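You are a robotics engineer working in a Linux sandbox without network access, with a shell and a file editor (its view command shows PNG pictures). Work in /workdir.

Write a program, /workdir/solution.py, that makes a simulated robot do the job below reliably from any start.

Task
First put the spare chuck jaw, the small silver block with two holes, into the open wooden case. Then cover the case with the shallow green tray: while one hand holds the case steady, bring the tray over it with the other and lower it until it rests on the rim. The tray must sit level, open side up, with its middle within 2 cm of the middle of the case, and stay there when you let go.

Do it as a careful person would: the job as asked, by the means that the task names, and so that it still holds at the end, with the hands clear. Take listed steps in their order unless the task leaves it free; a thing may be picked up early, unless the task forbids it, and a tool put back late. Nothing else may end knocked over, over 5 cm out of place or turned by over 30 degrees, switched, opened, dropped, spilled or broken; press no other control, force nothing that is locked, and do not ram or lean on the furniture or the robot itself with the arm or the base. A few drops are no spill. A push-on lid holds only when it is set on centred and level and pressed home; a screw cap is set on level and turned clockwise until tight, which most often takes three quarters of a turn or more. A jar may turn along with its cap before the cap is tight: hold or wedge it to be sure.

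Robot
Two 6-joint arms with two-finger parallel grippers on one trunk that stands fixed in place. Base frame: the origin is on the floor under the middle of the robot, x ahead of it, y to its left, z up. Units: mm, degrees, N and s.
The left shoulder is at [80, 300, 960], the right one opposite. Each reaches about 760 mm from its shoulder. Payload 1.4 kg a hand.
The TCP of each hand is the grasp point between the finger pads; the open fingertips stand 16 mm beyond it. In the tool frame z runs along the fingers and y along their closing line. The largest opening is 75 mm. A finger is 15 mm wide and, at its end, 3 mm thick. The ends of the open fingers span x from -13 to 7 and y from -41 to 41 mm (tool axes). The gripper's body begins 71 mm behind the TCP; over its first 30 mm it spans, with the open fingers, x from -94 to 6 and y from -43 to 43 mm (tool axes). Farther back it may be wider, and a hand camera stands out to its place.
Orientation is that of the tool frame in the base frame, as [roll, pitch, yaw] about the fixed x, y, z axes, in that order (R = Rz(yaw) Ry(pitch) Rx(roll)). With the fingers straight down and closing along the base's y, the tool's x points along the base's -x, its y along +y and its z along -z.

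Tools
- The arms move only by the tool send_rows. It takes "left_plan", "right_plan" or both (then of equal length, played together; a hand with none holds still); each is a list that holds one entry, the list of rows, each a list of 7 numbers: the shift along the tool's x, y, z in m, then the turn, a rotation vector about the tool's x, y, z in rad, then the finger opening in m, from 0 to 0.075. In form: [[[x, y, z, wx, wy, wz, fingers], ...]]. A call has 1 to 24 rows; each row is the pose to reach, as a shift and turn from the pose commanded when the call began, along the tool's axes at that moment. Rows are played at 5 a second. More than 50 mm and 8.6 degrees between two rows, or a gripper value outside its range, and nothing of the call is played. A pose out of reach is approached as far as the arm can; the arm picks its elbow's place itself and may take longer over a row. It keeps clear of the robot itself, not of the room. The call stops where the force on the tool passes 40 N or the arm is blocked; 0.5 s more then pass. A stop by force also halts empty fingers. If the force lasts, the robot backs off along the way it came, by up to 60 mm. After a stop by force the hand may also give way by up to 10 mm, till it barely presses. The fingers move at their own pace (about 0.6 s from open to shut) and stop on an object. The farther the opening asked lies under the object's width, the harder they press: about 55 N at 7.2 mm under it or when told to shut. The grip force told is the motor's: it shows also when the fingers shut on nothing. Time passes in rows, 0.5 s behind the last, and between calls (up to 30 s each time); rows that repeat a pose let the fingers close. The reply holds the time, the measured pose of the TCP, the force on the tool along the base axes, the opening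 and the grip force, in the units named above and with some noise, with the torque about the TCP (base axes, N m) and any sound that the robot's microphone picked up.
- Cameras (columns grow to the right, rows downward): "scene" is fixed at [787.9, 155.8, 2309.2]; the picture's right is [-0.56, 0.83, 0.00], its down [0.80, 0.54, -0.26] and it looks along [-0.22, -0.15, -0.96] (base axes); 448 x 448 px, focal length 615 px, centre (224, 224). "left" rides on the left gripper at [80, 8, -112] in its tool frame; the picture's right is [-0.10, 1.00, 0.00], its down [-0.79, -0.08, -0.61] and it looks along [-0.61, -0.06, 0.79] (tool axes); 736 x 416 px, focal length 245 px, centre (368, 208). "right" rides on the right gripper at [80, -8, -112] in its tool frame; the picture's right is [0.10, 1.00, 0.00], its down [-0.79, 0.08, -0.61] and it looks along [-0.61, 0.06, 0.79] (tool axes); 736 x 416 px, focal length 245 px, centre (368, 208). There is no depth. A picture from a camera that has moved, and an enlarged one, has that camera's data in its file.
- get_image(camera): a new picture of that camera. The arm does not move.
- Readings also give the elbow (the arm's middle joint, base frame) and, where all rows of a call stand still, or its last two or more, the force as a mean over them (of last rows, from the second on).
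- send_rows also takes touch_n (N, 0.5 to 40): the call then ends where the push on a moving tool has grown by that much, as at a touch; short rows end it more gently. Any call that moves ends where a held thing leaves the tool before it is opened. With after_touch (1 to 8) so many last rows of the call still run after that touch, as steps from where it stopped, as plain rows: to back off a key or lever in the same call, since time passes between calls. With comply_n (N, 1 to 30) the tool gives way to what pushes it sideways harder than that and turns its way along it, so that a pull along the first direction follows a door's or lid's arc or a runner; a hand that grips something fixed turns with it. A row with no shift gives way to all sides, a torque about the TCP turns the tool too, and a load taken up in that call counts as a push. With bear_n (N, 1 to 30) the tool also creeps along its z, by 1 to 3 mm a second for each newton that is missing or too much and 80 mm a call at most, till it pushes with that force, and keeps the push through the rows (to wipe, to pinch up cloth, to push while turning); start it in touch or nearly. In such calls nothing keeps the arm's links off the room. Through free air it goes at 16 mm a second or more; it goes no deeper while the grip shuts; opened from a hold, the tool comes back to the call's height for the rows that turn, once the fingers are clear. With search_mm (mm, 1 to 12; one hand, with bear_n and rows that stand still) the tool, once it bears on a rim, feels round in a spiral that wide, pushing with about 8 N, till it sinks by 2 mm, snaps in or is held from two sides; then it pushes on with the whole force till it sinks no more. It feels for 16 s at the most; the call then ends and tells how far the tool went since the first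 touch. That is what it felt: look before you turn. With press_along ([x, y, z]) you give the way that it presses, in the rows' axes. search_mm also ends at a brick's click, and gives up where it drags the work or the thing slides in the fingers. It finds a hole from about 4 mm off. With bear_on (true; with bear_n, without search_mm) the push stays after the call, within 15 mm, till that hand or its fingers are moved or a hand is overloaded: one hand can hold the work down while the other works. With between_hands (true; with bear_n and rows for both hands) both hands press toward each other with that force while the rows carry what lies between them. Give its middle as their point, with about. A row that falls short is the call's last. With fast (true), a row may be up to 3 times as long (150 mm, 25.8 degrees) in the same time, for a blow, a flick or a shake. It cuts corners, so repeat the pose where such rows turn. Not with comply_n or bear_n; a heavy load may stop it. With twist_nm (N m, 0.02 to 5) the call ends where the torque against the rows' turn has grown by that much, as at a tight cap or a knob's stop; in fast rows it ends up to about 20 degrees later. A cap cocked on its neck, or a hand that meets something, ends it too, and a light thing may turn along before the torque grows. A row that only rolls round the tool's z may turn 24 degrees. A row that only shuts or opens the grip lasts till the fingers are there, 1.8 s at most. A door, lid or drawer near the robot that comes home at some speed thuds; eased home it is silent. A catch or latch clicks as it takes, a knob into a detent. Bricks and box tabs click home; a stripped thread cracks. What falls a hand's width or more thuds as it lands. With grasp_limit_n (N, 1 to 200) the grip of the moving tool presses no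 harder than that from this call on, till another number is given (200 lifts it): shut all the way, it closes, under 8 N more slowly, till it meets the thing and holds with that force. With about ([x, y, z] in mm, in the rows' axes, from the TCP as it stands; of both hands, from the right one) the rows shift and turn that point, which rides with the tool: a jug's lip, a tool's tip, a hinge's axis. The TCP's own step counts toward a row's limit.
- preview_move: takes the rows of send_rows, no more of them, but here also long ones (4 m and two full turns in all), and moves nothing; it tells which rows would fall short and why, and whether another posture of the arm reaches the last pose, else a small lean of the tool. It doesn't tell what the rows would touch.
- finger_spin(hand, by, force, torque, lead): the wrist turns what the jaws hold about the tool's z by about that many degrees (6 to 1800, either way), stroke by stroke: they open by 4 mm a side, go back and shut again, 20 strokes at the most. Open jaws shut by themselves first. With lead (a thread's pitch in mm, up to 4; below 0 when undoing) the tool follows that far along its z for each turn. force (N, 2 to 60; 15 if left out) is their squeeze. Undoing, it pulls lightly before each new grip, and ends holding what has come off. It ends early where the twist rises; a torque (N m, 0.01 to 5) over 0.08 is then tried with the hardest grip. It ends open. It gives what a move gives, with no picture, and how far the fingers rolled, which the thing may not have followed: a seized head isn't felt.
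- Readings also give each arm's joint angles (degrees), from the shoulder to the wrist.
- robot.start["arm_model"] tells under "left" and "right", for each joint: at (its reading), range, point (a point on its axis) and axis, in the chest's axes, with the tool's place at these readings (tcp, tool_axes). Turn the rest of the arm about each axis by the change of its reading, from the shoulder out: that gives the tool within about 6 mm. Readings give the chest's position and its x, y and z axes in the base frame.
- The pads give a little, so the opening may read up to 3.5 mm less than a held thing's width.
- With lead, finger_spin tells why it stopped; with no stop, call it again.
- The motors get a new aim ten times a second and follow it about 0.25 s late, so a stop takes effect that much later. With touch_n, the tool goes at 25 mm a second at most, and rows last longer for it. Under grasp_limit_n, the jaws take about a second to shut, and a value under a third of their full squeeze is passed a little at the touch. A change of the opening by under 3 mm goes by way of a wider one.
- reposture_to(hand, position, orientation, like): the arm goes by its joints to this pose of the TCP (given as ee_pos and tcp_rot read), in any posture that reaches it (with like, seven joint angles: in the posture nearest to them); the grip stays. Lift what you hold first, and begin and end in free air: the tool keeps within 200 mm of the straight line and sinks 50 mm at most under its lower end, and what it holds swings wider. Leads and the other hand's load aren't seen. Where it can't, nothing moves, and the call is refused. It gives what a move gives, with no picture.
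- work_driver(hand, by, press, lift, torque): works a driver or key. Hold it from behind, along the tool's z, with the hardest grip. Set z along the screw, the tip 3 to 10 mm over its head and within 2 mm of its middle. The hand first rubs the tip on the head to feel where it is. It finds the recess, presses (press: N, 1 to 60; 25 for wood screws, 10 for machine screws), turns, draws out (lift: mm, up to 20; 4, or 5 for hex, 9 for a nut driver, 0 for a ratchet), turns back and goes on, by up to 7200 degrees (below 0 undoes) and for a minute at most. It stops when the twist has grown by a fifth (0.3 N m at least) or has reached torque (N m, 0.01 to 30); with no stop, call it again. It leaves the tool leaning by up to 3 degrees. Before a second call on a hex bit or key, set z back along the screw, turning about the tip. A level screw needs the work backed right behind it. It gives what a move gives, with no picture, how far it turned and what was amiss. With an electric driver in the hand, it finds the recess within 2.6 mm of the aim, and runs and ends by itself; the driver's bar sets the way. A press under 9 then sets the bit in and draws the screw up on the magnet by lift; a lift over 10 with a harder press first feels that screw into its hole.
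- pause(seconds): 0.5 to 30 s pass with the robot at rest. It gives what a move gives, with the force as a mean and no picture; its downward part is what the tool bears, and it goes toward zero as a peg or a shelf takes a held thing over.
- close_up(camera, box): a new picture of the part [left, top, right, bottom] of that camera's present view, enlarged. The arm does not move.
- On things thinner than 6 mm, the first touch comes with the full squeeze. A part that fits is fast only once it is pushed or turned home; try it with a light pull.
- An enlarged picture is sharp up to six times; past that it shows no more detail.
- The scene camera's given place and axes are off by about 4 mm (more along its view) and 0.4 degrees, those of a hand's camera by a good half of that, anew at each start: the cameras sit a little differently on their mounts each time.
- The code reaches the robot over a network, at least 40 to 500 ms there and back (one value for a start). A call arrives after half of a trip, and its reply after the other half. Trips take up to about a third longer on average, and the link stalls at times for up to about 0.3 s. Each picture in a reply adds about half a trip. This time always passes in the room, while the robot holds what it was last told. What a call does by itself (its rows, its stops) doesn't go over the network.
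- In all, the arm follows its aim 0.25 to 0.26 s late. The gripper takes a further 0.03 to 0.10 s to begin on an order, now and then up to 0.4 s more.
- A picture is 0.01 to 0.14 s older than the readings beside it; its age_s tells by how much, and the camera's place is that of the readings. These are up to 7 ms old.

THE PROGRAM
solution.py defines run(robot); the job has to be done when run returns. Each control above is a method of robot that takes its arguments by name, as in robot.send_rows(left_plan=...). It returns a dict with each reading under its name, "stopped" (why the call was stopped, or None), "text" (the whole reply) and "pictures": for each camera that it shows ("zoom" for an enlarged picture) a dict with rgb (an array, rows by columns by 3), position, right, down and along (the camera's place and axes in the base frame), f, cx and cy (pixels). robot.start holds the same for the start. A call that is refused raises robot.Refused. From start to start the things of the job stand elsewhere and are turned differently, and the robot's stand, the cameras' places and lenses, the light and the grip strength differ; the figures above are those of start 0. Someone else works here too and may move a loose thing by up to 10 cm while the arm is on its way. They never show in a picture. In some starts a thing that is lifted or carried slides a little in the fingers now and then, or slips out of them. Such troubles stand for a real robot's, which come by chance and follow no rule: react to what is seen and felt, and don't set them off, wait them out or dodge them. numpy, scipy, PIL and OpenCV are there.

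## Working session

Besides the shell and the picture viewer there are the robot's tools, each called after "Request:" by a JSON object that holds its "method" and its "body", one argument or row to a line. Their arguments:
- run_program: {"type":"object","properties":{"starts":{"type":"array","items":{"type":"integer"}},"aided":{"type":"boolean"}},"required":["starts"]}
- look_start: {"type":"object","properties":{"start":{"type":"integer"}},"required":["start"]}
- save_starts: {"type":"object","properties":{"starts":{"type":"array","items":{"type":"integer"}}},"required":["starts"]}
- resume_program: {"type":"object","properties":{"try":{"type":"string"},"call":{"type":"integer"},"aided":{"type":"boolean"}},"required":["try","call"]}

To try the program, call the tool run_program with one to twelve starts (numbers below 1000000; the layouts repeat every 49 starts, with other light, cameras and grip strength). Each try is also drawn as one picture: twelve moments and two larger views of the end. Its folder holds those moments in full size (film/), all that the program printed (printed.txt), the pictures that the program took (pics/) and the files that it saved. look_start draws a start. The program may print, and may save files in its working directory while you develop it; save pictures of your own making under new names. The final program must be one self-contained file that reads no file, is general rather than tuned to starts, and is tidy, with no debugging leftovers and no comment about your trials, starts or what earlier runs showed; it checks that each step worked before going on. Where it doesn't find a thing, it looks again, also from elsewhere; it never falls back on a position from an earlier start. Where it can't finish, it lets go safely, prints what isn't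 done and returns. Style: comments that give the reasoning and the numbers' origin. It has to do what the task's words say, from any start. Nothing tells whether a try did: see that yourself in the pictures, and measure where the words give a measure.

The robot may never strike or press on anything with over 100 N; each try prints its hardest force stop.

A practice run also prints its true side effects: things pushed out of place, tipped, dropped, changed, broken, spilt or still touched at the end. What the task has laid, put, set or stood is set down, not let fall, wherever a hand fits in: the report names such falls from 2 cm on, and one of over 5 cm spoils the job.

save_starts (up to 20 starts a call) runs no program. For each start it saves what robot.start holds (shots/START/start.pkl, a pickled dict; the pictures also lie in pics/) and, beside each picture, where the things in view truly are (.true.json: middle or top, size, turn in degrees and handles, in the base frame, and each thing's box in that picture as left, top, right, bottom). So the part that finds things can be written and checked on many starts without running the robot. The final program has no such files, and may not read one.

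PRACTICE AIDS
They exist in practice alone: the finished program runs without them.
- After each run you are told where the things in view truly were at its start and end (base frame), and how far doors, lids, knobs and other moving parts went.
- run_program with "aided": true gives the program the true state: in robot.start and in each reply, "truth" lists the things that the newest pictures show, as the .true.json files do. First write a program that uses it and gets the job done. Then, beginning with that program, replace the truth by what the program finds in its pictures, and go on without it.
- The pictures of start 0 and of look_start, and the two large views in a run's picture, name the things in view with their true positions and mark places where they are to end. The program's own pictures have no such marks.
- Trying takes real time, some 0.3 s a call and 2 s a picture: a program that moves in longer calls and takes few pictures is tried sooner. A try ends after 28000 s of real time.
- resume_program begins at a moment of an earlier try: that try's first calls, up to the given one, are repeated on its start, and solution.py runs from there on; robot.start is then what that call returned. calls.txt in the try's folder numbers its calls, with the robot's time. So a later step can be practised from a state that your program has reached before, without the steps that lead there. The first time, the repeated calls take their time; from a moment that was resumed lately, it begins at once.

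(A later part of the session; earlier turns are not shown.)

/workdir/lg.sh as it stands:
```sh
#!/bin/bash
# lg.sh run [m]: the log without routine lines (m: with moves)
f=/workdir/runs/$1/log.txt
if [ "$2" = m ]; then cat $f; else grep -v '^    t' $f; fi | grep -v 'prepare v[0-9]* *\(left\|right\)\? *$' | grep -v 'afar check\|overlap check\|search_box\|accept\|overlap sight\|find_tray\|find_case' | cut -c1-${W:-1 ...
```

```bash
cd /workdir && cat src/c_plan.py
```

```text
# ---------------------------------------------------------------- what is in the way

class Block:
    """An upright prism with a rounded rectangle for its foot, solid or just a wall round that foot."""

    def __init__(self, T, size, top, wall=0.0, rounding=0.0):
        self.T = standing(T[:2, 3], heading(T), 0.0)
        self.half, self.top, self.wall, self.rounding = np.array(size[:2]) / 2, top, wall, rounding

    def distance(self, balls):
        local = apply(inv(self.T), balls[..., :3])
        over = abs(local[..., :2]) - self.half + self.rounding
        x, y = over[..., 0], over[..., 1]
        flat = np.hypot(np.maximum(x, 0), np.maximum(y, 0)) + np.minimum(np.maximum(x, y), 0) - self.rounding
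        if self.wall:
            flat = abs(flat + self.wall / 2) - self.wall / 2
        above = local[..., 2] - self.top
        inside = np.minimum(np.maximum(flat, above), 0)
        return np.hypot(np.maximum(flat, 0), np.maximum(above, 0)) + inside - balls[..., 3]


def clearance(balls, blocks):
    return np.min([block.distance(balls).min(-1) for block in blocks], 0)


def solid(T, size, more=0.0):
    top = apply(T, corners(size))[:, 2].max() + more
    return Block(T, size, top, rounding=9.0 if size is TRAY else 0.0)


# The machines are bolted down, so they keep their places relative to the deburrer's axis.
# Each is x, y, length in x, length in y, top, rounding, as measured in pictures.
MACHINES = ((0, 0, 104, 104, 942, 52),         # deburrer
            (0, 0, 130, 130, 814, 0),          # its foot
            (-58, 0, 50, 64, 876, 0),          # its switch box
            (-94, 0, 28, 36, 860, 0),          # its switch
            (-75, 295, 20, 20, 893, 10),       # the length gauge's knob
            (-50, 295, 84, 32, 862, 0),        # its slide
            (-48, 455, 106, 410, 816, 0),      # its plate
            (-78, 590, 46, 110, 848, 0),       # its display
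            (10, 800, 174, 224, 822, 0),       # parts scale
            (330, 300, 420, 1500, 1300, 0),    # tube rack, press and all else at the back
            (-300, -680, 1200, 400, 1500, 0))  # the lathe's control panel to the right
ROBOT_BEAM = Block(np.eye(4), (220, 770), 925)
RIM_LEVEL = Block(np.eye(4), (5000, 5000), RIM)


def machine_blocks(axis):
    return [Block(standing(axis + (x, y), 0), (dx, dy), top, rounding=r)
            for x, y, dx, dy, top, r in MACHINES] + [ROBOT_BEAM]


def bench_edge(blocks):
    """The x of the bench's near edge: 380 mm in front of the deburrer, which is the first of the blocks."""
    return blocks[0].T[0, 3] - 380


def resting(T, blocks):
    """How the tray lies at the place and heading of T: on the plane that passes over all that is under it
    and is lowest at its middle. Its outer 10 mm do not count, as its place is known no better."""
    flat = standing(T[:2, 3], heading(T), 0.0)
    under = combinations(*(np.linspace(10 - half, half - 10, 21) for half in TRAY[:2] / 2), [0])
    heights = np.max([np.where(block.distance(as_balls(apply(flat, under))) < 0, block.top, BENCH)
                      for block in blocks if block.top <= RIM], 0)
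    *slope, z = linprog(UP, A_ub=-(under + UP), b_ub=-heights, bounds=(None, None)).x
    return flat @ pose(z * UP, turn_between(UP, UP - [*slope, 0]))


# ---------------------------------------------------------------- choosing grasps

# A calibrated hand arrives within about 5 mm; each open finger is given twice that and a little more.
JAW_PLAY, CASE_OPEN, TRAY_OPEN = 12.0, 34.0, 38.0
JAW_LOOSE = 9.0        # play of each finger on letting go inside the case
CASE_LOOSE = 24.0      # opening to let go of the case: the inner finger moves towards the tray
OVER_RIM = 30.0        # height at which hands and loads pass over the case's rim
STAND_OFF = 52.0       # a hand stops and looks this far before a grasp, its fingertips still above the thing
LIFT = 45.0            # a load goes straight up first; the soft arm takes some 25 mm of that to get it off the bench
GOOD_SLACK = 12.0      # the motors' readings are off by up to 5 degrees, so this much is wanted from a joint's end
REGRASP = 0.7          # what is left of a plan's merit if it needs a second grasp
TWISTS, ROLLS = (0, -12, 12, -24, 24, -36, 36), (0, -9, 9, -18, 18, -27, 27)      # of a hand on the jaw


def grade(*shares):
    """Merit of a choice from its margins, each as a share of the wanted one. The worst counts most.
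    It is 1.1 at best, and a choice with none above 0 cannot be carried out."""
    shares = np.clip(np.broadcast_arrays(*shares), -5.0, 1.0)
    return shares.min(0) * (1 + 0.1 * shares.mean(0))


def reach(arm, *poses):
    """The least margin of the joints at these poses, as a share of the wanted one."""
    return np.min([arm.slack(T) for T in poses], 0) / GOOD_SLACK


def reach_in(arm, T):
    """That margin on the way in to a grasp and up from it."""
    return reach(arm, backed(T, STAND_OFF), T, raised(T, LIFT))


def pick_merit(arm, T, opening, blocks):
    """Merit of hand poses for taking a thing off the bench or standing it there."""
    back = backed(T, STAND_OFF)
    free = np.minimum(clearance(arm.body(T, opening), blocks), clearance(arm.body(back, opening), blocks))
    return grade(reach_in(arm, T), free / 16) * arm.trust(back)


def loose_opening(size):
    return TRAY_OPEN if size is TRAY else size[1] + 2 * JAW_PLAY


def plan_spot(arm, held, size, near, blocks, suits=lambda spots: 1.1):
    """Where to stand a load on the bench, given the hand's pose in its frame: merit and the load's pose.
    Spots close to the pose `near` are preferred, and `suits` may grade them for what is to follow."""
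    choices = combinations(range(-200, 201, 40), range(-200, 201, 40), range(-180, 180, 30))
    spots = np.array([standing(near[:2, 3] + (x, y), heading(near) + yaw) for x, y, yaw in choices])
    usable = (spots[:, 0, 3] > bench_edge(blocks) + 60) & (reach_in(arm, spots @ held) > 0)
    if not usable.any():
        return 0.0, None
    spots, (x, y, yaw) = spots[usable], choices[usable].T
    merit = np.minimum(pick_merit(arm, spots @ held, loose_opening(size), blocks), suits(spots))
    merit = np.minimum(merit, grade(clearance(placed(spots, box_balls(size)), blocks) / 25))
    merit *= np.exp(-np.hypot(x, y) / 1500 - abs(yaw) / 1500)
    return merit.max(), spots[merit.argmax()]


def squared(G):
    """A grasp in the jaw's frame once the fingers have shut, which turns and shifts the jaw square between them."""
    return pose(G[:3, 3] * [1, 0, 1], turn_between(G[:3, 1], [0, np.sign(G[1, 1]), 0]) @ G[:3, :3])


def jaw_grasps(size):
    """Grasps across the jaw's width, in its frame, with the width that the fingers have to clear and a factor
    on their merit. In a tight spot or at the end of its reach a hand may come twisted or rolled, and towards one
    end. The grasps that differ only in twist and roll follow each other, the square one first."""
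    places = (0, -12, 12, -22, 22) if size[0] > 60 else (0,)
    choices = combinations((0, 180), (-15, 0, 10, 20, 28, 35, 42, 48), places, TWISTS, ROLLS)
    grasps = np.array([pose([x, 0, size[2] - 14], tool(yaw + twist, lean, roll)) for yaw, lean, x, twist, roll in choices])
    # The part of the jaw's two sides that lies between the fingers, give or take 3 mm, is centred between them.
    sides = combinations(np.linspace(-.5, .5, 21), (-.5, .5), np.linspace(0, 1, 11)) * size
    x, y, z = np.moveaxis((sides - grasps[:, None, :3, 3]) @ grasps[:, :3, :3], -1, 0)
    least, most = (np.interp(-z, -FINGER[:, 0], FINGER[:, k]) for k in (1, 2))
    y = np.ma.masked_where((z > FINGER[0, 0] + 3) | (x < least - 3) | (x > most + 3), y)
    low, high = y.min(1).data, y.max(1).data
    grasps[:, :3, 3] += grasps[:, :3, 1] * (low + high)[:, None] / 2
    # The lower fingertip stays 7 mm over the bench.
    tips = placed(grasps, as_balls(combinations(FINGER[0, 1:3], (-35, 35), FINGER[0, :1])))
    grasps[:, 2, 3] += np.maximum(7 - tips[..., 2].min(1), 0)
    _, lean, x, twist, roll = abs(choices.T)
    return grasps, high - low, np.exp(-lean / 500 - x / 150 - twist / 100 - roll / 70)


def over_rim(T):
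    """Where a hand is before it lowers the jaw to the case's floor, with the hand then at T."""
    return raised(T, CASE[2] - CASE_FLOOR + OVER_RIM)


def plan_jaw_place(arm, held, size, case, blocks):
    """Where in the case to stand the jaw, given the hand's pose in the jaw's frame: merit and the jaw's pose."""
    choices = combinations((0, -16, 16, -32, 32), (0, -16, 16, -32, 32), range(0, 360, 15))
    places = case @ np.array([standing((x, y), yaw, CASE_FLOOR) for x, y, yaw in choices])
    margin = reach(arm, places @ held, over_rim(places @ held))
    usable = margin > 0.3 * np.clip(margin.max(), 0, 1)
    if not usable.any():
        return 0.0, None
    places, (x, y, _) = places[usable], choices[usable].T
    walls = Block(case, CASE, RIM, CASE_WALL)
    free = np.minimum(clearance(arm.body(places @ held, size[1] + 2 * JAW_LOOSE), [walls] + blocks),
                      clearance(placed(places, box_balls(size, 80.0)), [walls]))
    merit = grade(margin[usable], free / 22) * np.exp(-np.hypot(x, y) / 2000) * arm.trust(over_rim(places @ held))
    return merit.max(), places[merit.argmax()]


def rank_picks(arms, poses, spans, ease, blocks):
    """The better ways to take the jaw up with a hand at one of these poses, best first: merit, arm, number, opening."""
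    picks, best = [], 0.0
    for opening, arm in itertools.product((58.0, 66.0, 75.0, 52.0, 46.0), arms):
        play = (opening - spans) / 2 / JAW_PLAY
        hope = grade(play, reach_in(arm, poses)) * ease
        worth = np.flatnonzero((play < 1.5) & (hope > 0.6 * best))
        if len(worth):
            merit = np.minimum(hope[worth], pick_merit(arm, poses[worth], opening, blocks) * ease[worth])
            picks += [(m, arm, k, opening) for m, k in zip(merit, worth) if m > 0]
            best = max(best, merit.max())
    return sorted(picks, key=lambda pick: -pick[0])


JawPlan = collections.namedtuple("JawPlan", "merit hand grasp opening spot", defaults=(0.0,) + (None,) * 4)


def plan_jaw(arms, jaw, size, case, blocks):
    """How to get the jaw into the case. If no one grasp suits both its place and the case,
    the plan has a spot on the bench at which to stand it for a second grasp."""
    grasps, spans, ease = jaw_grasps(size)
    around = blocks + [solid(case, CASE)]
    picks = rank_picks(arms, jaw @ grasps, spans, ease, around)

    @functools.lru_cache(None)
    def place_merit(arm, k):
        return plan_jaw_place(arm, grasps[k], size, case, blocks)[0]

    best = JawPlan()
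    for merit, arm, k, opening in picks:
        if merit <= best.merit:
            break
        merit = min(merit, place_merit(arm, k - k % (len(TWISTS) * len(ROLLS))) * ease[k])
        if merit > best.merit:
            best = JawPlan(merit, arm, grasps[k], opening)
    if picks and picks[0][0] * REGRASP > best.merit:
        merit, arm, k, opening = picks[0]
        seconds = [(other, pose((size[2] - 14) * UP, tool(0, lean))) for other in arms for lean in (10, 28)]
        merits = [plan_jaw_place(other, second, size, case, blocks)[0] for other, second in seconds]
        other, second = seconds[np.argmax(merits)]
        between_grasps, spot = plan_spot(arm, squared(grasps[k]), size, jaw, around,
                                         lambda spots: pick_merit(other, spots @ second, loose_opening(size), around))
        merit = min(merit, max(merits), between_grasps) * REGRASP
        if merit > best.merit:
            best = JawPlan(merit, arm, grasps[k], opening, spot)
    return best


def tray_grasps(arm):
    """Pinches on a long wall of the tray, in its frame, and a factor on their merit. The middle is best, as the
    tray's weight cannot swing it between the pads there. For reach the hand leans along the wall, and takes hold
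    nearer its own end; that brings its camera down, which has to stay off the tray."""
    choices = combinations((-1, 1), (0, 180), (-10, 0, 10, 20, 28, 35, 42, 50), (0, 25, 50, 75, 100))
    grasps = np.array([pose([back if yaw else -back, side * (TRAY[1] / 2 - 2.5), 27.0], tool(yaw, lean))
                       for side, yaw, lean, back in choices])
    usable = clearance(placed(grasps, as_balls(*arm.camera_parts[0])), [solid(np.eye(4), TRAY)]) > 8
    return grasps[usable], np.exp(-choices[usable, 3] / 150 - abs(choices[usable, 2]) / 700)


def case_holds():
    """Pinches on a wall of the case next to a corner: a tray laid askew leaves that corner free.
    The hand leans out over the corner, so that the fingers' thick parts stay away from the tray.
    The fingertips reach 17 mm under the rim, and the fingers clear the next wall's rim by 6 mm."""
    holds = []
    for wall, end, lean in itertools.product((0, 90, 180, 270), (-1, 1), (36, 44, 52)):
        cos, tan = np.cos(np.radians(lean)), np.tan(np.radians(lean))
        tip = [end * (CASE[0] / 2 - CASE_WALL - 17 * tan - 6 / cos), (CASE[1] - CASE_WALL) / 2, CASE[2] - 17]
        holds.append(standing((0, 0), wall, 0) @ pose(tip, tool(90 + 90 * end, lean)) @ pose([-6, 0, -16]))
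    return np.array(holds)


# The grasp is in the tray's frame, the hold in the case's. A plan with no hold has its goal on the bench.
TrayPlan = collections.namedtuple("TrayPlan", "merit grasp goal hold", defaults=(0.0,) + (None,) * 3)


def plan_tray_move(arm, tray, near, blocks, next_grasp=None):
    """How to stand the tray on the bench near a pose, and so that it suits the next grasp if one is given."""
    def suits(spots):
        return 1.1 if next_grasp is None else pick_merit(arm, spots @ next_grasp, TRAY_OPEN, blocks)

    grasps, ease = tray_grasps(arm)
    pick = pick_merit(arm, tray @ grasps, TRAY_OPEN, blocks) * ease
    best = TrayPlan()
    for k in np.argsort(-pick)[:8]:
        if 0.8 * pick[k] > best.merit:
            merit, spot = plan_spot(arm, grasps[k], TRAY, near, blocks, suits)
            best = max(best, TrayPlan(min(merit, pick[k]), grasps[k], spot), key=lambda plan: plan.merit)
    return best


def plan_cover(left, right, tray, case, blocks):
    """Choose together the left hand's grasp on the tray, the tray's heading on the rim and the right hand's hold.
    If the grasp that reaches the case cannot be had where the tray stands, the plan is to turn the tray first."""
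    around = blocks + [solid(case, CASE)]
    grasps, ease = tray_grasps(left)
    goals = np.array([standing(case[:2, 3], yaw, RIM) for yaw in range(0, 360, 5)])
    T = goals[:, None] @ grasps
    # The gauge's knob ends just under the rim; the tray may pass over it, but rather not.
    under = clearance(placed(goals, box_balls(TRAY)), blocks)[:, None]
    lay = grade(reach(left, T, raised(T, OVER_RIM), backed(T, STAND_OFF)), 0.55 + under / 40, under / 4)
    lay *= left.trust(raised(T, OVER_RIM)) * np.exp(-np.array([[gap(tray, goal)[1]] for goal in goals]) / 3000)

    holds = case_holds()
    holding = right.body(case @ holds, CASE_WALL)
    hold = pick_merit(right, case @ holds, CASE_OPEN, blocks + [solid(tray, TRAY, CASE[2] + OVER_RIM)])
    beside = np.array([clearance(holding, [solid(goal, TRAY, 8)]) for goal in goals])
    steady = np.maximum(np.minimum(grade(beside / 14), hold), 0)[:, None, :]

    def best_with(pick):
        carry = np.maximum(np.minimum(lay, pick) * ease, 0)[:, :, None]
        hope = np.minimum(carry, steady) * (1 + 0.1 * (carry + steady))
        best = TrayPlan()
        for t, g, h in zip(*np.unravel_index(np.argsort(-hope, axis=None)[:2000], hope.shape)):
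            if hope[t, g, h] <= best.merit:
                break
            carrying = left.body(T[t, g], TRAY_OPEN)
            merit = hope[t, g, h] * min(1.0, between(carrying, holding[h]) / 70, clearance(carrying, blocks) / 14)
            if merit > best.merit:
                best = TrayPlan(merit, grasps[g], goals[t], holds[h])
        return best

    direct, ideal = best_with(pick_merit(left, tray @ grasps, TRAY_OPEN, around)), best_with(1.1)
    if ideal.merit * REGRASP > direct.merit:
        move = plan_tray_move(left, tray, tray, around, ideal.grasp)
        if move.merit * REGRASP > direct.merit:
            return move
    return direct
```

```bash
cd /workdir && cat src/a_geom.py src/d_calib.py
```

```text
"""Put the spare chuck jaw into the wooden case, then cover the case with the green tray.

The scene camera places the things. The motors' readings are off by up to 25 mm and 7 degrees, so each hand
learns its own error from what its camera sees of those things. Grasps and ways are chosen for reach and
clearance. Every step begins with a look at how things stand, so that a slip, a thing that has been moved or
a failed grasp only leads to another try.

Units are mm, degrees and newtons. Poses are 4 x 4 matrices in the base frame.
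"""
import collections
import contextlib
import copy
import functools
import itertools

import cv2
import numpy as np
from scipy.optimize import linprog
from scipy.spatial.transform import Rotation

UP = np.array([0.0, 0.0, 1.0])
BENCH = 800.0                              # height of the bench top
JAW = np.array([78.0, 32.0, 40.0])         # length, width, height of the three things
CASE = np.array([200.0, 200.0, 98.0])
TRAY = np.array([330.0, 170.0, 45.0])
CASE_WALL, CASE_FLOOR, TRAY_WALL = 10.0, 10.0, 3.0     # thicknesses
RIM = BENCH + CASE[2]


def unit(v):
    return v / np.maximum(np.linalg.norm(v, axis=-1, keepdims=True), 1e-9)


def turn(axis, degrees):
    return Rotation.from_rotvec(np.radians(degrees) * np.asarray(axis, float)).as_matrix()


def turn_between(a, b):
    """The least turn that takes direction a to direction b."""
    axis = np.cross(a, b)
    return turn(unit(axis), np.degrees(np.arctan2(np.linalg.norm(axis), np.dot(a, b))))


def pose(position, rotation=np.eye(3)):
    T = np.eye(4)
    T[:3, :3], T[:3, 3] = rotation, position
    return T


def inv(T):
    return pose(-T[:3, :3].T @ T[:3, 3], T[:3, :3].T)


def apply(T, points):
    return np.asarray(points) @ T[:3, :3].T + T[:3, 3]


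def shifted(T, shift):
    T = np.array(T)
    T[..., :3, 3] += shift
    return T


def raised(T, by):
    return shifted(T, by * UP)


def backed(T, by):
    """A hand's pose drawn back along its fingers."""
    return T @ pose([0, 0, -by])


def rotvec(R):
    return Rotation.from_matrix(R).as_rotvec(degrees=True)


def gap(A, B):
    """Distance and angle between two poses."""
    return (np.linalg.norm(A[:3, 3] - B[:3, 3]), np.linalg.norm(rotvec(A[:3, :3].T @ B[:3, :3])))


def difference(A, B):
    """The shift and the turn, in base axes, that take pose A to pose B."""
    return np.concatenate([B[:3, 3] - A[:3, 3], rotvec(B[:3, :3] @ A[:3, :3].T)])


def moved(T, step, pivot):
    """A pose after such a shift and turn, the turn being about a pivot."""
    R = Rotation.from_rotvec(step[3:], degrees=True).as_matrix()
    return pose(pivot + step[:3] + R @ (T[:3, 3] - pivot), R @ T[:3, :3])


def blend(A, B, t):
    R = A[:3, :3] @ Rotation.from_rotvec(t * rotvec(A[:3, :3].T @ B[:3, :3]), degrees=True).as_matrix()
    return pose(A[:3, 3] + t * (B[:3, 3] - A[:3, 3]), R)


def heading(T):
    return np.degrees(np.arctan2(T[1, 0], T[0, 0]))


def tilt(T):
    return np.degrees(np.arccos(np.clip(T[2, 2], -1, 1)))


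def standing(xy, yaw, z=BENCH):
    """Pose of an upright thing. A thing's origin is the middle of its underside."""
    return pose([xy[0], xy[1], z], turn(UP, yaw))


def corners(size):
    return np.array([[x, y, z] for x in (-.5, .5) for y in (-.5, .5) for z in (0, 1)]) * size


# Corners are ordered like the bits of their index, so the two ends of an edge differ in one bit.
EDGES = [[i, i | bit] for i in range(8) for bit in (1, 2, 4) if not i & bit]


def combinations(*values):
    return np.array(list(itertools.product(*values)))


def tool(yaw, lean=0.0, roll=0.0):
    """Fingers down, camera behind, then leaning towards the heading `yaw` and rolled about it."""
    return turn(UP, yaw) @ turn([1, 0, 0], roll) @ turn([0, 1, 0], -lean) @ np.diag([-1.0, 1.0, -1.0])


# ---------------------------------------------------------------- shapes as balls (x, y, z, radius)

def spread_along(ends, spacing):
    return np.linspace(ends[0], ends[-1], 2 + int(np.linalg.norm(ends[-1] - ends[0]) / spacing))


def as_balls(points, radius=0.0):
    return np.concatenate([points, np.full(np.shape(points)[:-1] + (1,), radius)], -1)


def box_balls(size, spacing=20.0):
    """Points on the edges and the underside of a thing."""
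    edges = [spread_along(corners(size)[edge], spacing) for edge in EDGES]
    under = combinations(*(np.arange(spacing - half, half, spacing) for half in size[:2] / 2), [0])
    return as_balls(np.vstack(edges + [under.reshape(-1, 3)]))


def placed(T, balls):
    """Balls carried by one pose or a stack of poses."""
    centres = balls[:, :3] @ np.swapaxes(T[..., :3, :3], -1, -2) + T[..., None, :3, 3]
    return np.concatenate([centres, np.broadcast_to(balls[:, 3:], centres.shape[:-1] + (1,))], -1)


def between(a, b):
    """Least distance between a set of balls, or a stack of such sets, and one other set. Every third ball will do."""
    a, b = a[..., ::3, :], b[::3]
    squares = (a[..., None, :3] ** 2).sum(-1) + (b[:, :3] ** 2).sum(-1) - 2 * a[..., :3] @ b[:, :3].T
    return (np.sqrt(np.maximum(squares, 0)) - a[..., 3:] - b[:, 3]).min((-1, -2))


def box_distance(poses, size, balls):
    """Least distance between a set of balls and a thing at each of a stack of poses."""
    local = (balls[:, :3] - poses[:, None, :3, 3]) @ poses[:, :3, :3] - size[2] / 2 * UP
    over = abs(local) - size / 2
    return (np.linalg.norm(np.maximum(over, 0), axis=-1) + np.minimum(over.max(-1), 0) - balls[:, 3]).min(-1)


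# ---------------------------------------------------------------- the arms

# Link lengths from robot.start["arm_model"]. The wrist's last two axes meet in a point
# that lies in the arm's upright plane, so the joints follow from a pose in closed form.
UPPER, FORE, FORE_RISE, WRIST = 264.0, 245.0, 60.0, 74.0
WRIST_CENTRE = np.array([-44.0, 0.0, -166.3])      # in the tool frame
LOWER = np.hypot(FORE, FORE_RISE)
STRAIGHT = np.degrees(np.arctan2(FORE_RISE, FORE))
# Ranges of swing, shoulder, elbow, wrist pitch, wrist yaw and roll.
LOW = np.array([-140.0, -88.0, STRAIGHT, -88.0, -88.0, -118.0])
HIGH = np.array([140.0, 118.0, 175.0, 88.0, 88.0, 118.0])
LINK_RADII = (45.0, 50.0, 45.0, 40.0, 36.0)        # upper arm, elbow, forearm, wrist, wrist motor

# A finger's cross-sections, measured in pictures of the hand: z, least x, greatest x, thickness.
FINGER = np.array([[16, -12, 6, 3], [0, -21, 7, 7], [-20, -34, 8, 12], [-40, -49, 9, 18],
                   [-55, -68, 10, 22], [-69, -95, 11, 25]], float)


def hand_parts(opening):
    """The hand as convex parts in the tool frame, each a set of points and a radius round them."""
    parts = []
    for side in (-1, 1):
        rings = [[[x, side * (opening / 2 + y), z] for x in (x0, x1) for y in (0, t)] for z, x0, x1, t in FINGER]
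        parts += [(np.array(a + b), 0.0) for a, b in zip(rings, rings[1:])]
    wide = max(46.0, opening / 2 + 25)
    parts.append((combinations((-95, 10), (-wide, wide), (-69, -80)), 0.0))
    parts.append((combinations((-95, 8), (-46, 46), (-80, -101)), 0.0))
    parts.append((np.array([[-44.0, 0, -110], [-44, 0, -180]]), 31.0))
    return parts


class Arm:
    """The geometry of one arm. Most methods take one pose or a stack of poses."""

    def __init__(self, name):
        self.name, self.side = name, 1.0 if name == "left" else -1.0
        self.base = np.array([60.0, 300.0 * self.side, 960.0])
        camera = np.array([[87.0, 8 * self.side, -120]])
        self.camera_parts = [(camera, 17.0), (np.vstack([camera, [-20, 0, -120]]), 5.0)]    # with its stalk
        self.offsets, self.shift = np.zeros(6), np.zeros(3)    # errors of its joints and of the scene camera
        self.doubts = []                                       # poses from which a step has failed

    def joints(self, T):
        """Joint angles. Where the arm is too short, the elbow is a degree past straight for each mm lacking."""
        x, z = T[..., :3, 0], T[..., :3, 2]
        d = T[..., :3, 3] + T[..., :3, :3] @ WRIST_CENTRE - self.base
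        swing = np.arctan2(d[..., 1], d[..., 0])
        out = np.stack([np.cos(swing), np.sin(swing), 0 * swing], -1)
        pitch = np.arctan2(-z[..., 2], (z * out).sum(-1))
        yaw = np.arcsin(np.clip((z * np.cross(UP, out)).sum(-1), -1, 1))
        x0 = -np.sin(pitch)[..., None] * out - np.cos(pitch)[..., None] * UP
        roll = np.arctan2((np.cross(x0, x) * z).sum(-1), (x0 * x).sum(-1))
        r = (d * out).sum(-1) - 20.0 - WRIST * np.cos(pitch)
        h = d[..., 2] + WRIST * np.sin(pitch)
        span = np.hypot(r, h)
        bend = np.arccos(np.clip((span ** 2 - UPPER ** 2 - LOWER ** 2) / (2 * UPPER * LOWER), -1, 1))
        bend = bend - np.radians(np.clip(span - UPPER - LOWER, 0, 30))
        shoulder = np.arctan2(r, h) - np.arctan2(LOWER * np.sin(bend), UPPER + LOWER * np.cos(bend))
        elbow = bend + np.radians(STRAIGHT)
        return np.degrees(np.stack([swing, shoulder, elbow, pitch - shoulder - elbow + np.pi / 2, yaw, roll], -1))

    def slack(self, T):
        """Degrees left to the nearest end of a joint. Near straight the elbow yields little reach and the force
        reading runs wild, so there it is the reach left that counts, 20 mm like 12 degrees."""
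        q = self.joints(shifted(T, -self.shift)) - self.offsets
        bend = q[..., 2] - STRAIGHT
        left = np.where(bend > 0, (UPPER + LOWER) * (1 - np.cos(np.radians(bend) / 2)), bend)
        return np.minimum(np.minimum(q - LOW, HIGH - q).min(-1), 0.6 * left)

    def points(self, q):
        """Shoulder, elbow, forearm's bend, wrist pitch joint, wrist centre and outer motor, for joint angles."""
        swing, shoulder, elbow, wrist = np.moveaxis(np.radians(q[..., :4, None]), -2, 0)
        out = np.cos(swing) * [1, 0, 0] + np.sin(swing) * [0, 1, 0]
        points = [self.base + 20.0 * out]
        fore = shoulder + elbow - np.pi / 2
        for angle, ahead, above in ((shoulder, 0, UPPER), (fore, 0, FORE_RISE), (fore, FORE, 0),
                                    (fore + wrist, WRIST, 0), (fore + wrist, 0, 65.0)):
            cos, sin = np.cos(angle), np.sin(angle)
            points.append(points[-1] + (ahead * cos + above * sin) * out + (above * cos - ahead * sin) * UP)
        return np.stack(points, -2)

    def tool_pose(self, q):
        R = Rotation.from_euler("ZYZ", [q[0], q[1] + q[2] + q[3] - 90, q[4]], degrees=True).as_matrix()
        R = R @ turn([1, 0, 0], q[5]) @ turn([0, 1, 0], 90)
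        return pose(self.points(q)[4] - R @ WRIST_CENTRE, R)

    def inward(self, T):
        """The level direction in which the arm draws in without a turn of its swing or its roll."""
        return unit((self.base - apply(T, WRIST_CENTRE)) * [1, 1, 0])

    @functools.lru_cache(None)
    def hand_balls(self, opening):
        """The hand in the tool frame; parts without a radius are given by points on their edges."""
        balls = []
        for points, radius in hand_parts(opening) + self.camera_parts:
            if radius:
                dots = spread_along(points, 15.0)
            elif np.ptp(points[:, 1]) < 40:      # a finger is thin, so the edges across it are left out
                dots = np.vstack([spread_along(points[[i, j]], 11.0) for i, j in EDGES if j - i > 1])
            else:
                dots = np.vstack([spread_along(points[edge], 24.0) for edge in EDGES])
            balls.append(as_balls(dots, radius))
        return np.unique(np.vstack(balls).round(1), axis=0)

    def body(self, T, opening):
        """The hand and the arm from the elbow on, as balls in the base frame."""
        points = self.points(self.joints(T))
        links = [as_balls(np.linspace(points[..., k, :], points[..., k + 1, :], count, axis=-2), LINK_RADII[k])
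                 for k, count in ((1, 3), (2, 9), (3, 3), (4, 3))]
        return np.concatenate([placed(T, self.hand_balls(round(opening)))] + links, -2)

    def trust(self, T):
        """A factor on the merit of poses: a half for each failure within about 25 mm and 15 degrees."""
        scale = np.array([1 / 0.37] * 3 + [1 / 25])
        return np.prod([1 - 0.5 * np.exp(-(((T - D) * scale) ** 2).sum((-1, -2))) for D in self.doubts], 0)


# ---------------------------------------------------------------- where a hand truly is

class Calibration:
    """Learns how far a hand is from where its motors say, from what its camera sees of things that the scene
    camera has placed. The error is taken as a Gaussian process: an offset of each joint and of the scene
    camera, which carry over to all postures, and a rest that only holds for postures nearby."""

    JOINTS = np.array([1.5, 1.5, 2.0, 2.0, 2.5, 3.5])      # standard deviations, degrees
    SCENE = np.array([7.0, 7.0, 0.0, 0.0, 0.0, 0.5])       # these as three shifts and three turns
    REST, NEARBY = np.array([3.0, 3.0, 3.0, 1.0, 1.0, 1.0]), 35.0
    NOISE = np.array([1.5, 1.5, 1.5, 0.6, 0.6, 0.6])       # of one sighting, however sharp its picture

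    def __init__(self, arm):
        self.arm, self.sightings, self.weights = arm, [], []

    def posture(self, read):
        """The joint angles, and how the hand's pose answers to each offset."""
        q = self.arm.joints(read)
        T = self.arm.tool_pose(q)
        slopes = [difference(T, self.arm.tool_pose(q + 0.1 * e)) / 0.1 for e in np.diag(self.JOINTS)]
        return q, np.hstack([np.transpose(slopes), np.diag(self.SCENE)])

    def covariance(self, a, b):
        near = np.exp(-0.5 * ((a[0] - b[0]) ** 2).sum() / self.NEARBY ** 2)
        return a[1] @ b[1].T + near * np.diag(self.REST ** 2)

    def error(self, read):
        here = self.posture(read)
        return sum((self.covariance(here, there) @ w for (there, _, _), w in zip(self.sightings, self.weights)),
                   np.zeros(6))

    def true(self, read):
        return moved(read, self.error(read), read[:3, 3])

    def reading(self, T):
        """What the motors will read when the hand is truly at T."""
        read = T
        for _ in range(2):
            read = moved(T, -self.error(read), T[:3, 3])
        return read

    def learn(self, read, fit):
        """Take in a fit that began at the thing's known pose, with the hand taken to be at true(read).
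        The thing seems to have moved one way by as much as the hand is out the other way."""
        blur = np.linalg.inv(np.eye(6) + fit.weight @ np.diag(self.NOISE ** 2))
        self.sightings.append((self.posture(read), blur @ fit.weight, blur @ (fit.weight @ self.error(read) - fit.pull)))
        postures, weights, pulls = zip(*self.sightings)
        system = np.block([[weight @ self.covariance(a, b) for b in postures] for a, weight in zip(postures, weights)])
        self.weights = np.linalg.solve(np.eye(len(system)) + system, np.concatenate(pulls)).reshape(-1, 6)
        offsets = sum(slopes.T @ w for (_, slopes), w in zip(postures, self.weights))
        self.arm.offsets, self.arm.shift = offsets[:6] * self.JOINTS, offsets[6:9] * self.SCENE[:3]
```

```bash
cd /workdir && cat dbg/z_debug.py; ./lg.sh 015_start36 | head -90
```

```text
# ======== debug only
import pickle, time, sys, traceback
np.set_printoptions(precision=1, suppress=True, linewidth=170)
_NAMES = {'jaw': 'soft chuck jaw', 'case': 'small wooden case', 'tray': 'finished parts tray'}
_print = print
_G = globals()
_last = {}
def _log(*a):
    with open('log.txt', 'a') as f: _print(*a, file=f)
def print(*a):
    _log(*a); _print(str(a[0])[:110])
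    if isinstance(sys.exc_info()[1], ValueError): _log(traceback.format_exc())
def _wrap(owner, name, say):
    old = owner[name] if isinstance(owner, dict) else getattr(owner, name)
    def new(*a, **k):
        t0 = time.process_time(); r = old(*a, **k); m = say(r, *a, **k)
        if m: _log(f"  {name} {m}" + (f" cpu {time.process_time()-t0:.1f}" if time.process_time() - t0 > 1 else ""))
        return r
    owner.__setitem__(name, new) if isinstance(owner, dict) else setattr(owner, name, new)
def _lean(G): return np.degrees(np.arctan2(-(G[:2,2]@unit(G[:2,0])),-G[2,2]))
def _p(T): return None if T is None else f"{T[:3,3].round()} {heading(T):.0f}" + (f" tilt {tilt(T):.1f}" if 0.5 < tilt(T) < 90 else "")
_play = Hand.play
def _dplay(self, poses, **o):
    r = '?'
    try:
        r = _play(self, poses, **o)
    finally:
        R = self.readings
        _log(f"    t{R['time']:.1f} {self.name[0]} n{len(poses)} {'T' if 'touch_n' in o else ''} at {self.T[:3,3].round()} err {difference(self.T, poses[-1]).round()} F {np.array(R[self.name+'_force']).round()} w {self.width:.1f} {(R['stopped'] or '')[17:90]}", [l[:100] for l in R['text'].split('\n') if 'sound' in l.lower() or 'short' in l.lower() or 'heard' in l.lower() or 'reach' in l.lower()] or '')
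    return r
Hand.play = _dplay
_caller = lambda: sys._getframe(3).f_code.co_name
_wrap(_G, 'fit_outline', lambda r, v, n, T, *a: _caller() != 'fit_from_afar' and f"{n} share {r.share:.2f} seen {r.seen:.0f} diff {difference(T, r.T)} tilt {tilt(r.T):.1f}")
_wrap(_G, 'fit_from_afar', lambda r, v, n, T, *a: f"{_caller()} {n} share {r.share:.2f} seen {r.seen:.0f} diff {difference(T, r.T)[[0,1,5]]}")
_wrap(_G, 'overlap', lambda r, v, n, T: f"{_caller()} {n} {r:.2f}")
_wrap(_G, 'foreign_area', lambda r, *a: f"{r:.0f}")
_wrap(_G, 'search_jaw', lambda r, v, lo, hi, size, marked, *a: f"{size} {marked} " + '; '.join(f"{s:.2f} {_p(T)}" for s, T in r))
_wrap(_G, 'fit_jaw', lambda r, v, T, size: f"{r[0]:.2f} diff {difference(T, r[1])[[0,1,2,5]]}")
_wrap(_G, 'plan_jaw', lambda r, *a: f"{r.merit:.2f} " + (f"{r.hand.name} lean {_lean(squared(r.grasp)):.0f} skew {rotvec(r.grasp[:3,:3] @ squared(r.grasp)[:3,:3].T)[[0,2]]} x {r.grasp[0,3]:.0f} op {r.opening} spot {_p(r.spot)}" if r.hand else ""))
_wrap(_G, 'plan_jaw_place', lambda r, *a: _caller() == 'place_jaw' and f"{r[0]:.2f} {_p(r[1])}")
_tp = lambda r, *a: f"{r.merit:.2f} " + (f"lean {_lean(r.grasp):.0f} at {r.grasp[:2,3]} goal {_p(r.goal)} hold {r.hold is not None}" if r.merit > 0 else "")
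_wrap(_G, 'plan_cover', _tp); _wrap(_G, 'plan_tray_move', _tp)
_wrap(Calibration, 'learn', lambda r, self, read, fit: f"{self.arm.name} {self.error(read)}")
_wrap(Job, 'survey', lambda r, self: ' | '.join(f"{n} {_p(T)}" for n, T in self.at.items()) + f" in {self.jaw_in}")
_wrap(Hand, 'set_down', lambda r, *a: f"{r:.1f}")
_wrap(Hand, 'cross', lambda r, self, T, *a: f"{self.name} slack {self.slack(T):.0f}")
_count = [0]
def _saved(v, self, view, own=None):
    _count[0] += 1
    pickle.dump(dict(T=v.T, f=v.f, centre=v.centre, white=v.white, hidden=np.packbits(v.hidden), at=self.at, own=own and own.name, truth=_last.get('truth'), hands={h.name: (h.T, h.width, h.load and tuple(h.load)) for h in self.hands}), open(f'v{_count[0]:02d}.pkl', 'wb'))
    m = f"v{_count[0]:02d} {own.name if own else ''}"
    for t in _last.get('truth') or []:
        for h in self.hands:
            if h.load and t['name'] == _NAMES['tray' if h.carries(TRAY) else 'jaw']:
                E = h.carried
                m += f" truth {t['centre']} yaw {t['yaw']} tilt {t['tilt']} | est {apply(E, h.load.size[2]/2*UP).round()} yaw {heading(E):.0f} tilt {tilt(E):.1f}"
    return m
_wrap(Job, 'prepare', _saved)
class _Spy:
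    def __init__(self, robot): self._r = robot
    def __getattr__(self, k):
        a = getattr(self._r, k)
        if k not in ('get_image', 'close_up'): return a
        def f(**kw):
            r = a(**kw); _last['truth'] = r.get('truth'); return r
        return f
_run = run
def run(robot):
    _run(_Spy(robot))
  cross left slack 22
  cross right slack 22
  search_jaw [78. 32. 40.] True 0.67 [426.   9. 800.] 15; 0.26 [681. 226. 800.] 90; 0.14 [ 664. -151.  800.] 130 cpu 2.0
  search_jaw [78. 32. 40.] True 0.80 [427.  10. 800.] 15
  survey case [538. 150. 800.] -0 | tray [534. 527. 800.] 90 | jaw [427.  10. 800.] 15 in False cpu 3.3
  plan_jaw 0.80 left lean 28 skew [-0. 12.] x -22 op 66.0 spot None cpu 3.7
  cross left slack 29
  fit_outline case share 0.95 seen 688 diff [  7.8 -16.9   4.3  -3.   -2.7   1.1] tilt 4.1
  learn left [-1.   9.9 -2.6  3.   2.5 -1.2]
  plan_jaw 0.80 left lean 28 skew [-0. 12.] x -22 op 66.0 spot None cpu 4.0
  cross left slack 18
  fit_jaw 0.70 diff [-0.9 -2.4 -2.5  0. ]
  learn left [ 0.7 12.1 -1.1  2.7  1.7 -1.6]
  plan_jaw_place 1.03 [538. 150. 810.] -0
  cross left slack 39
  prepare v09  truth [531.0, 151.0, 952.0] yaw 2.0 tilt 2 | est [531. 156. 954.] yaw 0 tilt 0.6
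  prepare v10 left truth [531.0, 151.0, 952.0] yaw 2.0 tilt 2 | est [531. 156. 954.] yaw 0 tilt 0.6
  fit_outline case share 0.94 seen 388 diff [ 4.4  9.   2.3  0.5 -1.7 -2.4] tilt 1.8
  learn left [-3.1  2.1 -4.7  1.4  3.1  0.5]
  set_down -2.1
  cross left slack 25
  foreign_area 2328
  survey case [535. 154. 800.] -2 | tray [534. 527. 800.] 90 in True
  plan_cover 0.80 lean 28 at [ 0.  82.5] goal [535. 154. 898.] -40 hold True
  cross right slack 41
  fit_outline case share 0.97 seen 760 diff [ 0.2  8.4 10.9  1.4 -0.7  0.1] tilt 1.6
  learn right [ 2.1 -3.4 -7.7 -1.3  0.7 -0.1]
  cross left slack 20
  fit_outline case share 0.90 seen 556 diff [-2.3  0.8 -0.6  0.1 -0.2  0.3] tilt 0.2
  learn left [-1.5 -0.4 -4.2  0.4  2.8 -0.3]
  cross left slack 38
  fit_outline tray share 0.97 seen 752 diff [4.1 8.3 1.7 0.4 0.3 0.2] tilt 0.5
  learn left [-7.9 -6.6 -4.   0.1  3.5 -0.5]
  plan_cover 0.80 lean 28 at [ 0.  82.5] goal [535. 154. 898.] -40 hold True
  cross right slack 47
  fit_outline case share 0.98 seen 756 diff [ 1.8 -2.6 -1.5 -0.1 -0.3 -0.4] tilt 0.3
  learn right [ 0.9 -3.1 -6.1 -1.3  0.9  0.2]
  cross left slack 28
  fit_outline tray share 0.93 seen 496 diff [-0.3  2.2  1.7 -0.2  0.5 -0.4] tilt 0.5
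  learn left [ -8.4 -13.5  -4.8  -1.2   2.9  -0.2]
  prepare v24 left truth [531.0, 525.0, 838.0] yaw -91.0 tilt 5 | est [523. 519. 841.] yaw 90 tilt 4.0
  fit_outline tray share 1.00 seen 252 diff [ 1.4  1.8  0.8  0.6 -0.3  1. ] tilt 3.5
  cross left slack 2
  prepare v25 left truth [539.0, 186.0, 933.0] yaw 140.0 tilt 4 | est [561. 180. 965.] yaw -39 tilt 5.3
  fit_outline tray share 0.92 seen 220 diff [-0.6  1.8  0.7 -0.6  0.2 -1.2] tilt 4.8
  prepare v26  truth [537.0, 185.0, 932.0] yaw 139.0 tilt 4 | est [560. 182. 965.] yaw -40 tilt 4.8
  fit_from_afar tray_error tray share 0.64 seen 344 diff [-30.8   9.3   1.3]
Setback: the left hand was stopped (stopped in row 2 (left hand): the force on the tool passed its limit at 40 N (the readings are from after the stop); the commande
Setback: the left hand was stopped (stopped in row 2 (left hand): the force on the tool passed its limit at 40 N (the readings are from after the stop); the commande
  prepare v27  truth [545.0, 163.0, 923.0] yaw 140.0 tilt 2 | est [553. 161. 931.] yaw -40 tilt 2.1
  prepare v28  truth [545.0, 163.0, 923.0] yaw 140.0 tilt 2 | est [553. 161. 931.] yaw -40 tilt 2.1
  cross left slack 29
  prepare v29  truth [500.0, 533.0, 944.0] yaw -90.0 tilt 2 | est [492. 527. 947.] yaw 90 tilt 0.5
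  set_down 6.0
  cross left slack 25
  cross right slack 23
  survey case [535. 154. 800.] -2 | tray [506. 531. 800.] 90 in True cpu 1.0
  plan_cover 0.67 lean 35 at [ 0.  82.5] goal [535. 154. 898.] -30 hold True
  cross left slack 41
  fit_outline case share 0.94 seen 656 diff [-1.2 -2.6 -1.2 -0.4 -0.1  0.5] tilt 0.4
  learn left [-2.4  0.5 -6.4  1.2  2.8 -0.3]
  cross left slack 39
  fit_outline tray share 0.99 seen 752 diff [-0.1  2.6 -1.2  0.1  0.2  0.4] tilt 0.2
  learn left [-8.5 -8.1 -4.3  0.   3.4 -0.5]
  plan_cover 0.68 lean 35 at [ 0.  82.5] goal [535. 154. 898.] -55 hold True
  cross right slack 48
  fit_outline case share 0.65 seen 444 diff [ 5.7  7.5 -2.   0.7  0.  -1.8] tilt 0.7
  learn right [-2.3 -8.5 -3.6 -1.1  0.8  0.9]
  cross left slack 36
Setback: the tray has been moved.
  cross left slack 25
  cross right slack 23
  survey case [535. 155. 800.] -2 | tray [532. 584. 800.] 90 in True
  plan_cover 0.68 lean 35 at [ 0.  82.5] goal [535. 155. 898.] -55 hold True
  cross left slack 19
  fit_outline case share 1.00 seen 684 diff [ 0.1 -1.6  0.3 -0.1  0.2  0.5] tilt 0.2
  learn left [-2.3  2.3 -4.   1.4  2.8 -0.5]
  cross left slack 45
  fit_outline tray share 0.93 seen 588 diff [-1.   2.   2.4  0.4 -0.2  0.7] tilt 0.4
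  learn left [ -5.8 -11.5  -8.2  -1.1   3.4  -0.3]
  plan_cover 0.69 lean 35 at [ 0.  82.5] goal [535. 155. 898.] -55 hold True
  cross right slack 48
  fit_outline case share 0.71 seen 484 diff [ 2.7  2.7 -0.3  0.1  0.1 -1.6] tilt 0.2
  learn right [ -2.  -11.8  -3.5  -1.2   0.7   1.9]
  cross left slack 35
  fit_outline tray share 0.86 seen 476 diff [-0.3  2.1  2.3 -0.   0.4 -0.4] tilt 0.4
  learn left [ -7.5 -15.6  -6.9  -1.5   2.9  -0.1]
  prepare v53 left truth [535.0, 584.0, 823.0] yaw -91.0 tilt 0 | est [525. 580. 849.] yaw 89 tilt 2.5
  fit_outline tray share 0.84 seen 232 diff [  1.4   0.6 -10.9   1.6   5.5   0.3] tilt 7.6
  cross left slack -27
```

```bash
cd /workdir && ./lg.sh 015_start36 | sed -n 91,130p; W=210 ./lg.sh 015_start36 m | awk '/prepare v24/{f=1} f{print} /prepare v28/{exit}'
```

```text
  prepare v54 left truth [593.0, 247.0, 921.0] yaw 160.0 tilt 1 | est [611. 245. 976.] yaw -20 tilt 7.1
  fit_outline tray share 0.81 seen 236 diff [  1.1   4.1 -10.2   4.8  -2.4  -0.4] tilt 12.2
  prepare v55  truth [594.0, 248.0, 924.0] yaw 160.0 tilt 1 | est [611. 247. 966.] yaw -21 tilt 12.2
  fit_from_afar tray_error tray share 0.56 seen 284 diff [-19.7   7.    1.9]
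Setback: the left hand was stopped (stopped in row 3 (left hand): the force on the tool passed its limit at 40 N (the readings are from after the stop); the commande
Setback: the left hand was stopped (stopped in row 4 (left hand): the force on the tool passed its limit at 40 N (the readings are from after the stop); the commande
  prepare v56  truth [566.0, 229.0, 924.0] yaw 149.0 tilt 7 | est [573. 230. 940.] yaw -31 tilt 6.9
  prepare v57  truth [566.0, 229.0, 924.0] yaw 149.0 tilt 7 | est [573. 230. 940.] yaw -31 tilt 6.9
  cross left slack 48
  prepare v58  truth [497.0, 534.0, 927.0] yaw -89.0 tilt 6 | est [489. 525. 945.] yaw 90 tilt 1.1
  set_down 26.3
Setback: the left hand could not lower the tray to the bench.
  prepare v59  truth [503.0, 535.0, 850.0] yaw -89.0 tilt 7 | est [495. 527. 869.] yaw 90 tilt 0.5
  prepare v60  truth [503.0, 535.0, 850.0] yaw -89.0 tilt 7 | est [495. 527. 869.] yaw 90 tilt 0.5
  cross left slack 46
  prepare v61  truth [502.0, 500.0, 937.0] yaw -90.0 tilt 6 | est [495. 489. 956.] yaw 89 tilt 0.4
  set_down 25.6
Setback: the left hand could not lower the tray to the bench.
  prepare v62  truth [502.0, 494.0, 850.0] yaw -89.0 tilt 6 | est [494. 486. 868.] yaw 90 tilt 0.3
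  prepare v63  truth [502.0, 494.0, 850.0] yaw -89.0 tilt 6 | est [494. 486. 868.] yaw 90 tilt 0.3
  cross left slack 48
  prepare v64  truth [461.0, 497.0, 935.0] yaw -89.0 tilt 6 | est [454. 489. 952.] yaw 90 tilt 0.2
  set_down 26.0
Setback: the left hand could not lower the tray to the bench.
  prepare v65  truth [460.0, 492.0, 850.0] yaw -89.0 tilt 6 | est [453. 485. 868.] yaw 90 tilt 0.4
  prepare v66  truth [460.0, 492.0, 850.0] yaw -89.0 tilt 6 | est [453. 485. 868.] yaw 90 tilt 0.4
  cross left slack 49
  prepare v67  truth [503.0, 616.0, 939.0] yaw -89.0 tilt 7 | est [496. 608. 958.] yaw 90 tilt 0.6
  set_down 27.9
Setback: the left hand could not lower the tray to the bench.
  prepare v68  truth [503.0, 612.0, 848.0] yaw -90.0 tilt 7 | est [495. 606. 869.] yaw 90 tilt 0.5
  prepare v69  truth [503.0, 612.0, 848.0] yaw -89.0 tilt 7 | est [495. 606. 869.] yaw 90 tilt 0.5
  cross left slack 58
  prepare v70  truth [463.0, 539.0, 935.0] yaw -118.0 tilt 7 | est [455. 532. 954.] yaw 61 tilt 0.9
  set_down 28.7
Setback: the left hand could not lower the tray to the bench.
  prepare v71  truth [460.0, 530.0, 848.0] yaw -119.0 tilt 7 | est [453. 526. 867.] yaw 60 tilt 0.5
  prepare v72  truth [460.0, 530.0, 848.0] yaw -119.0 tilt 7 | est [453. 526. 867.] yaw 60 tilt 0.5
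  cross left slack 52
  prepare v73  truth [460.0, 576.0, 938.0] yaw -89.0 tilt 6 | est [454. 566. 956.] yaw 90 tilt 0.3
  prepare v24 left truth [531.0, 525.0, 838.0] yaw -91.0 tilt 5 | est [523. 519. 841.] yaw 90 tilt 4.0
  fit_outline tray share 1.00 seen 252 diff [ 1.4  1.8  0.8  0.6 -0.3  1. ] tilt 3.5
    t136.0 l n8  at [438. 518. 966.] err [ 3.  2. -2. -0.  0.  0.] F [-0. -0. -5.] w 2.6  
    t144.1 l n32  at [614. 245. 973.] err [-12. -11. -21.  -3.   4.  -1.] F [-2. -0. -4.] w 2.6  
  cross left slack 2
  prepare v25 left truth [539.0, 186.0, 933.0] yaw 140.0 tilt 4 | est [561. 180. 965.] yaw -39 tilt 5.3
  fit_outline tray share 0.92 seen 220 diff [-0.6  1.8  0.7 -0.6  0.2 -1.2] tilt 4.8
  prepare v26  truth [537.0, 185.0, 932.0] yaw 139.0 tilt 4 | est [560. 182. 965.] yaw -40 tilt 4.8
  fit_from_afar tray_error tray share 0.64 seen 344 diff [-30.8   9.3   1.3]
    t146.0 l n4  at [599. 236. 928.] err [ 22. -26.  12.  -0.  -4.   1.] F [ 3. -1. -2.] w 2.6 (left hand): the force on the tool passed its limit at 40 N (the readings 
Setback: the left hand was stopped (stopped in row 2 (left hand): the force on the tool passed its limit at 40 N (the readings are from after the stop); the commanded pose is now the measured one).
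    t147.7 l n4 T at [606. 236. 934.] err [-1. -7.  1. -2.  0.  0.] F [7. 0. 1.] w 2.6  
    t149.2 l n4 T at [612. 225. 953.] err [ -3.  -1. -14.   0.   2.  -0.] F [-10.   1.  -4.] w 2.6  
    t150.3 l n2  at [603. 224. 928.] err [ 18. -14.  24.   0.  -3.   0.] F [ 3.  0. -3.] w 2.6 (left hand): the force on the tool passed its limit at 40 N (the readings ["left hand out of reach, approached as f
Setback: the left hand was stopped (stopped in row 2 (left hand): the force on the tool passed its limit at 40 N (the readings are from after the stop); the commanded pose is now the measured one).
    t151.5 r n1  at [464.  63. 899.] err [-0. -0.  0. -0. -0.  0.] F [-0. -0. -1.] w 24.0  
    t153.0 r n4 T at [457.  64. 900.] err [-3. -1.  6.  0. -0. -0.] F [ 2.  4. -1.] w 24.0  
    t154.6 r n4 T at [449.  63. 910.] err [ 0. -0. -1.  0.  0. -0.] F [ 5.  7. -0.] w 24.0  
    t156.2 r n4 T at [439.  61. 916.] err [ 1.  1.  1.  0. -0.  0.] F [5. 9. 1.] w 24.0  
    t157.6 r n3  at [424.  64. 928.] err [ 0. -2. -1. -0.  0. -0.] F [2. 3. 0.] w 24.0  
  prepare v27  truth [545.0, 163.0, 923.0] yaw 140.0 tilt 2 | est [553. 161. 931.] yaw -40 tilt 2.1
  prepare v28  truth [545.0, 163.0, 923.0] yaw 140.0 tilt 2 | est [553. 161. 931.] yaw -40 tilt 2.1
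```

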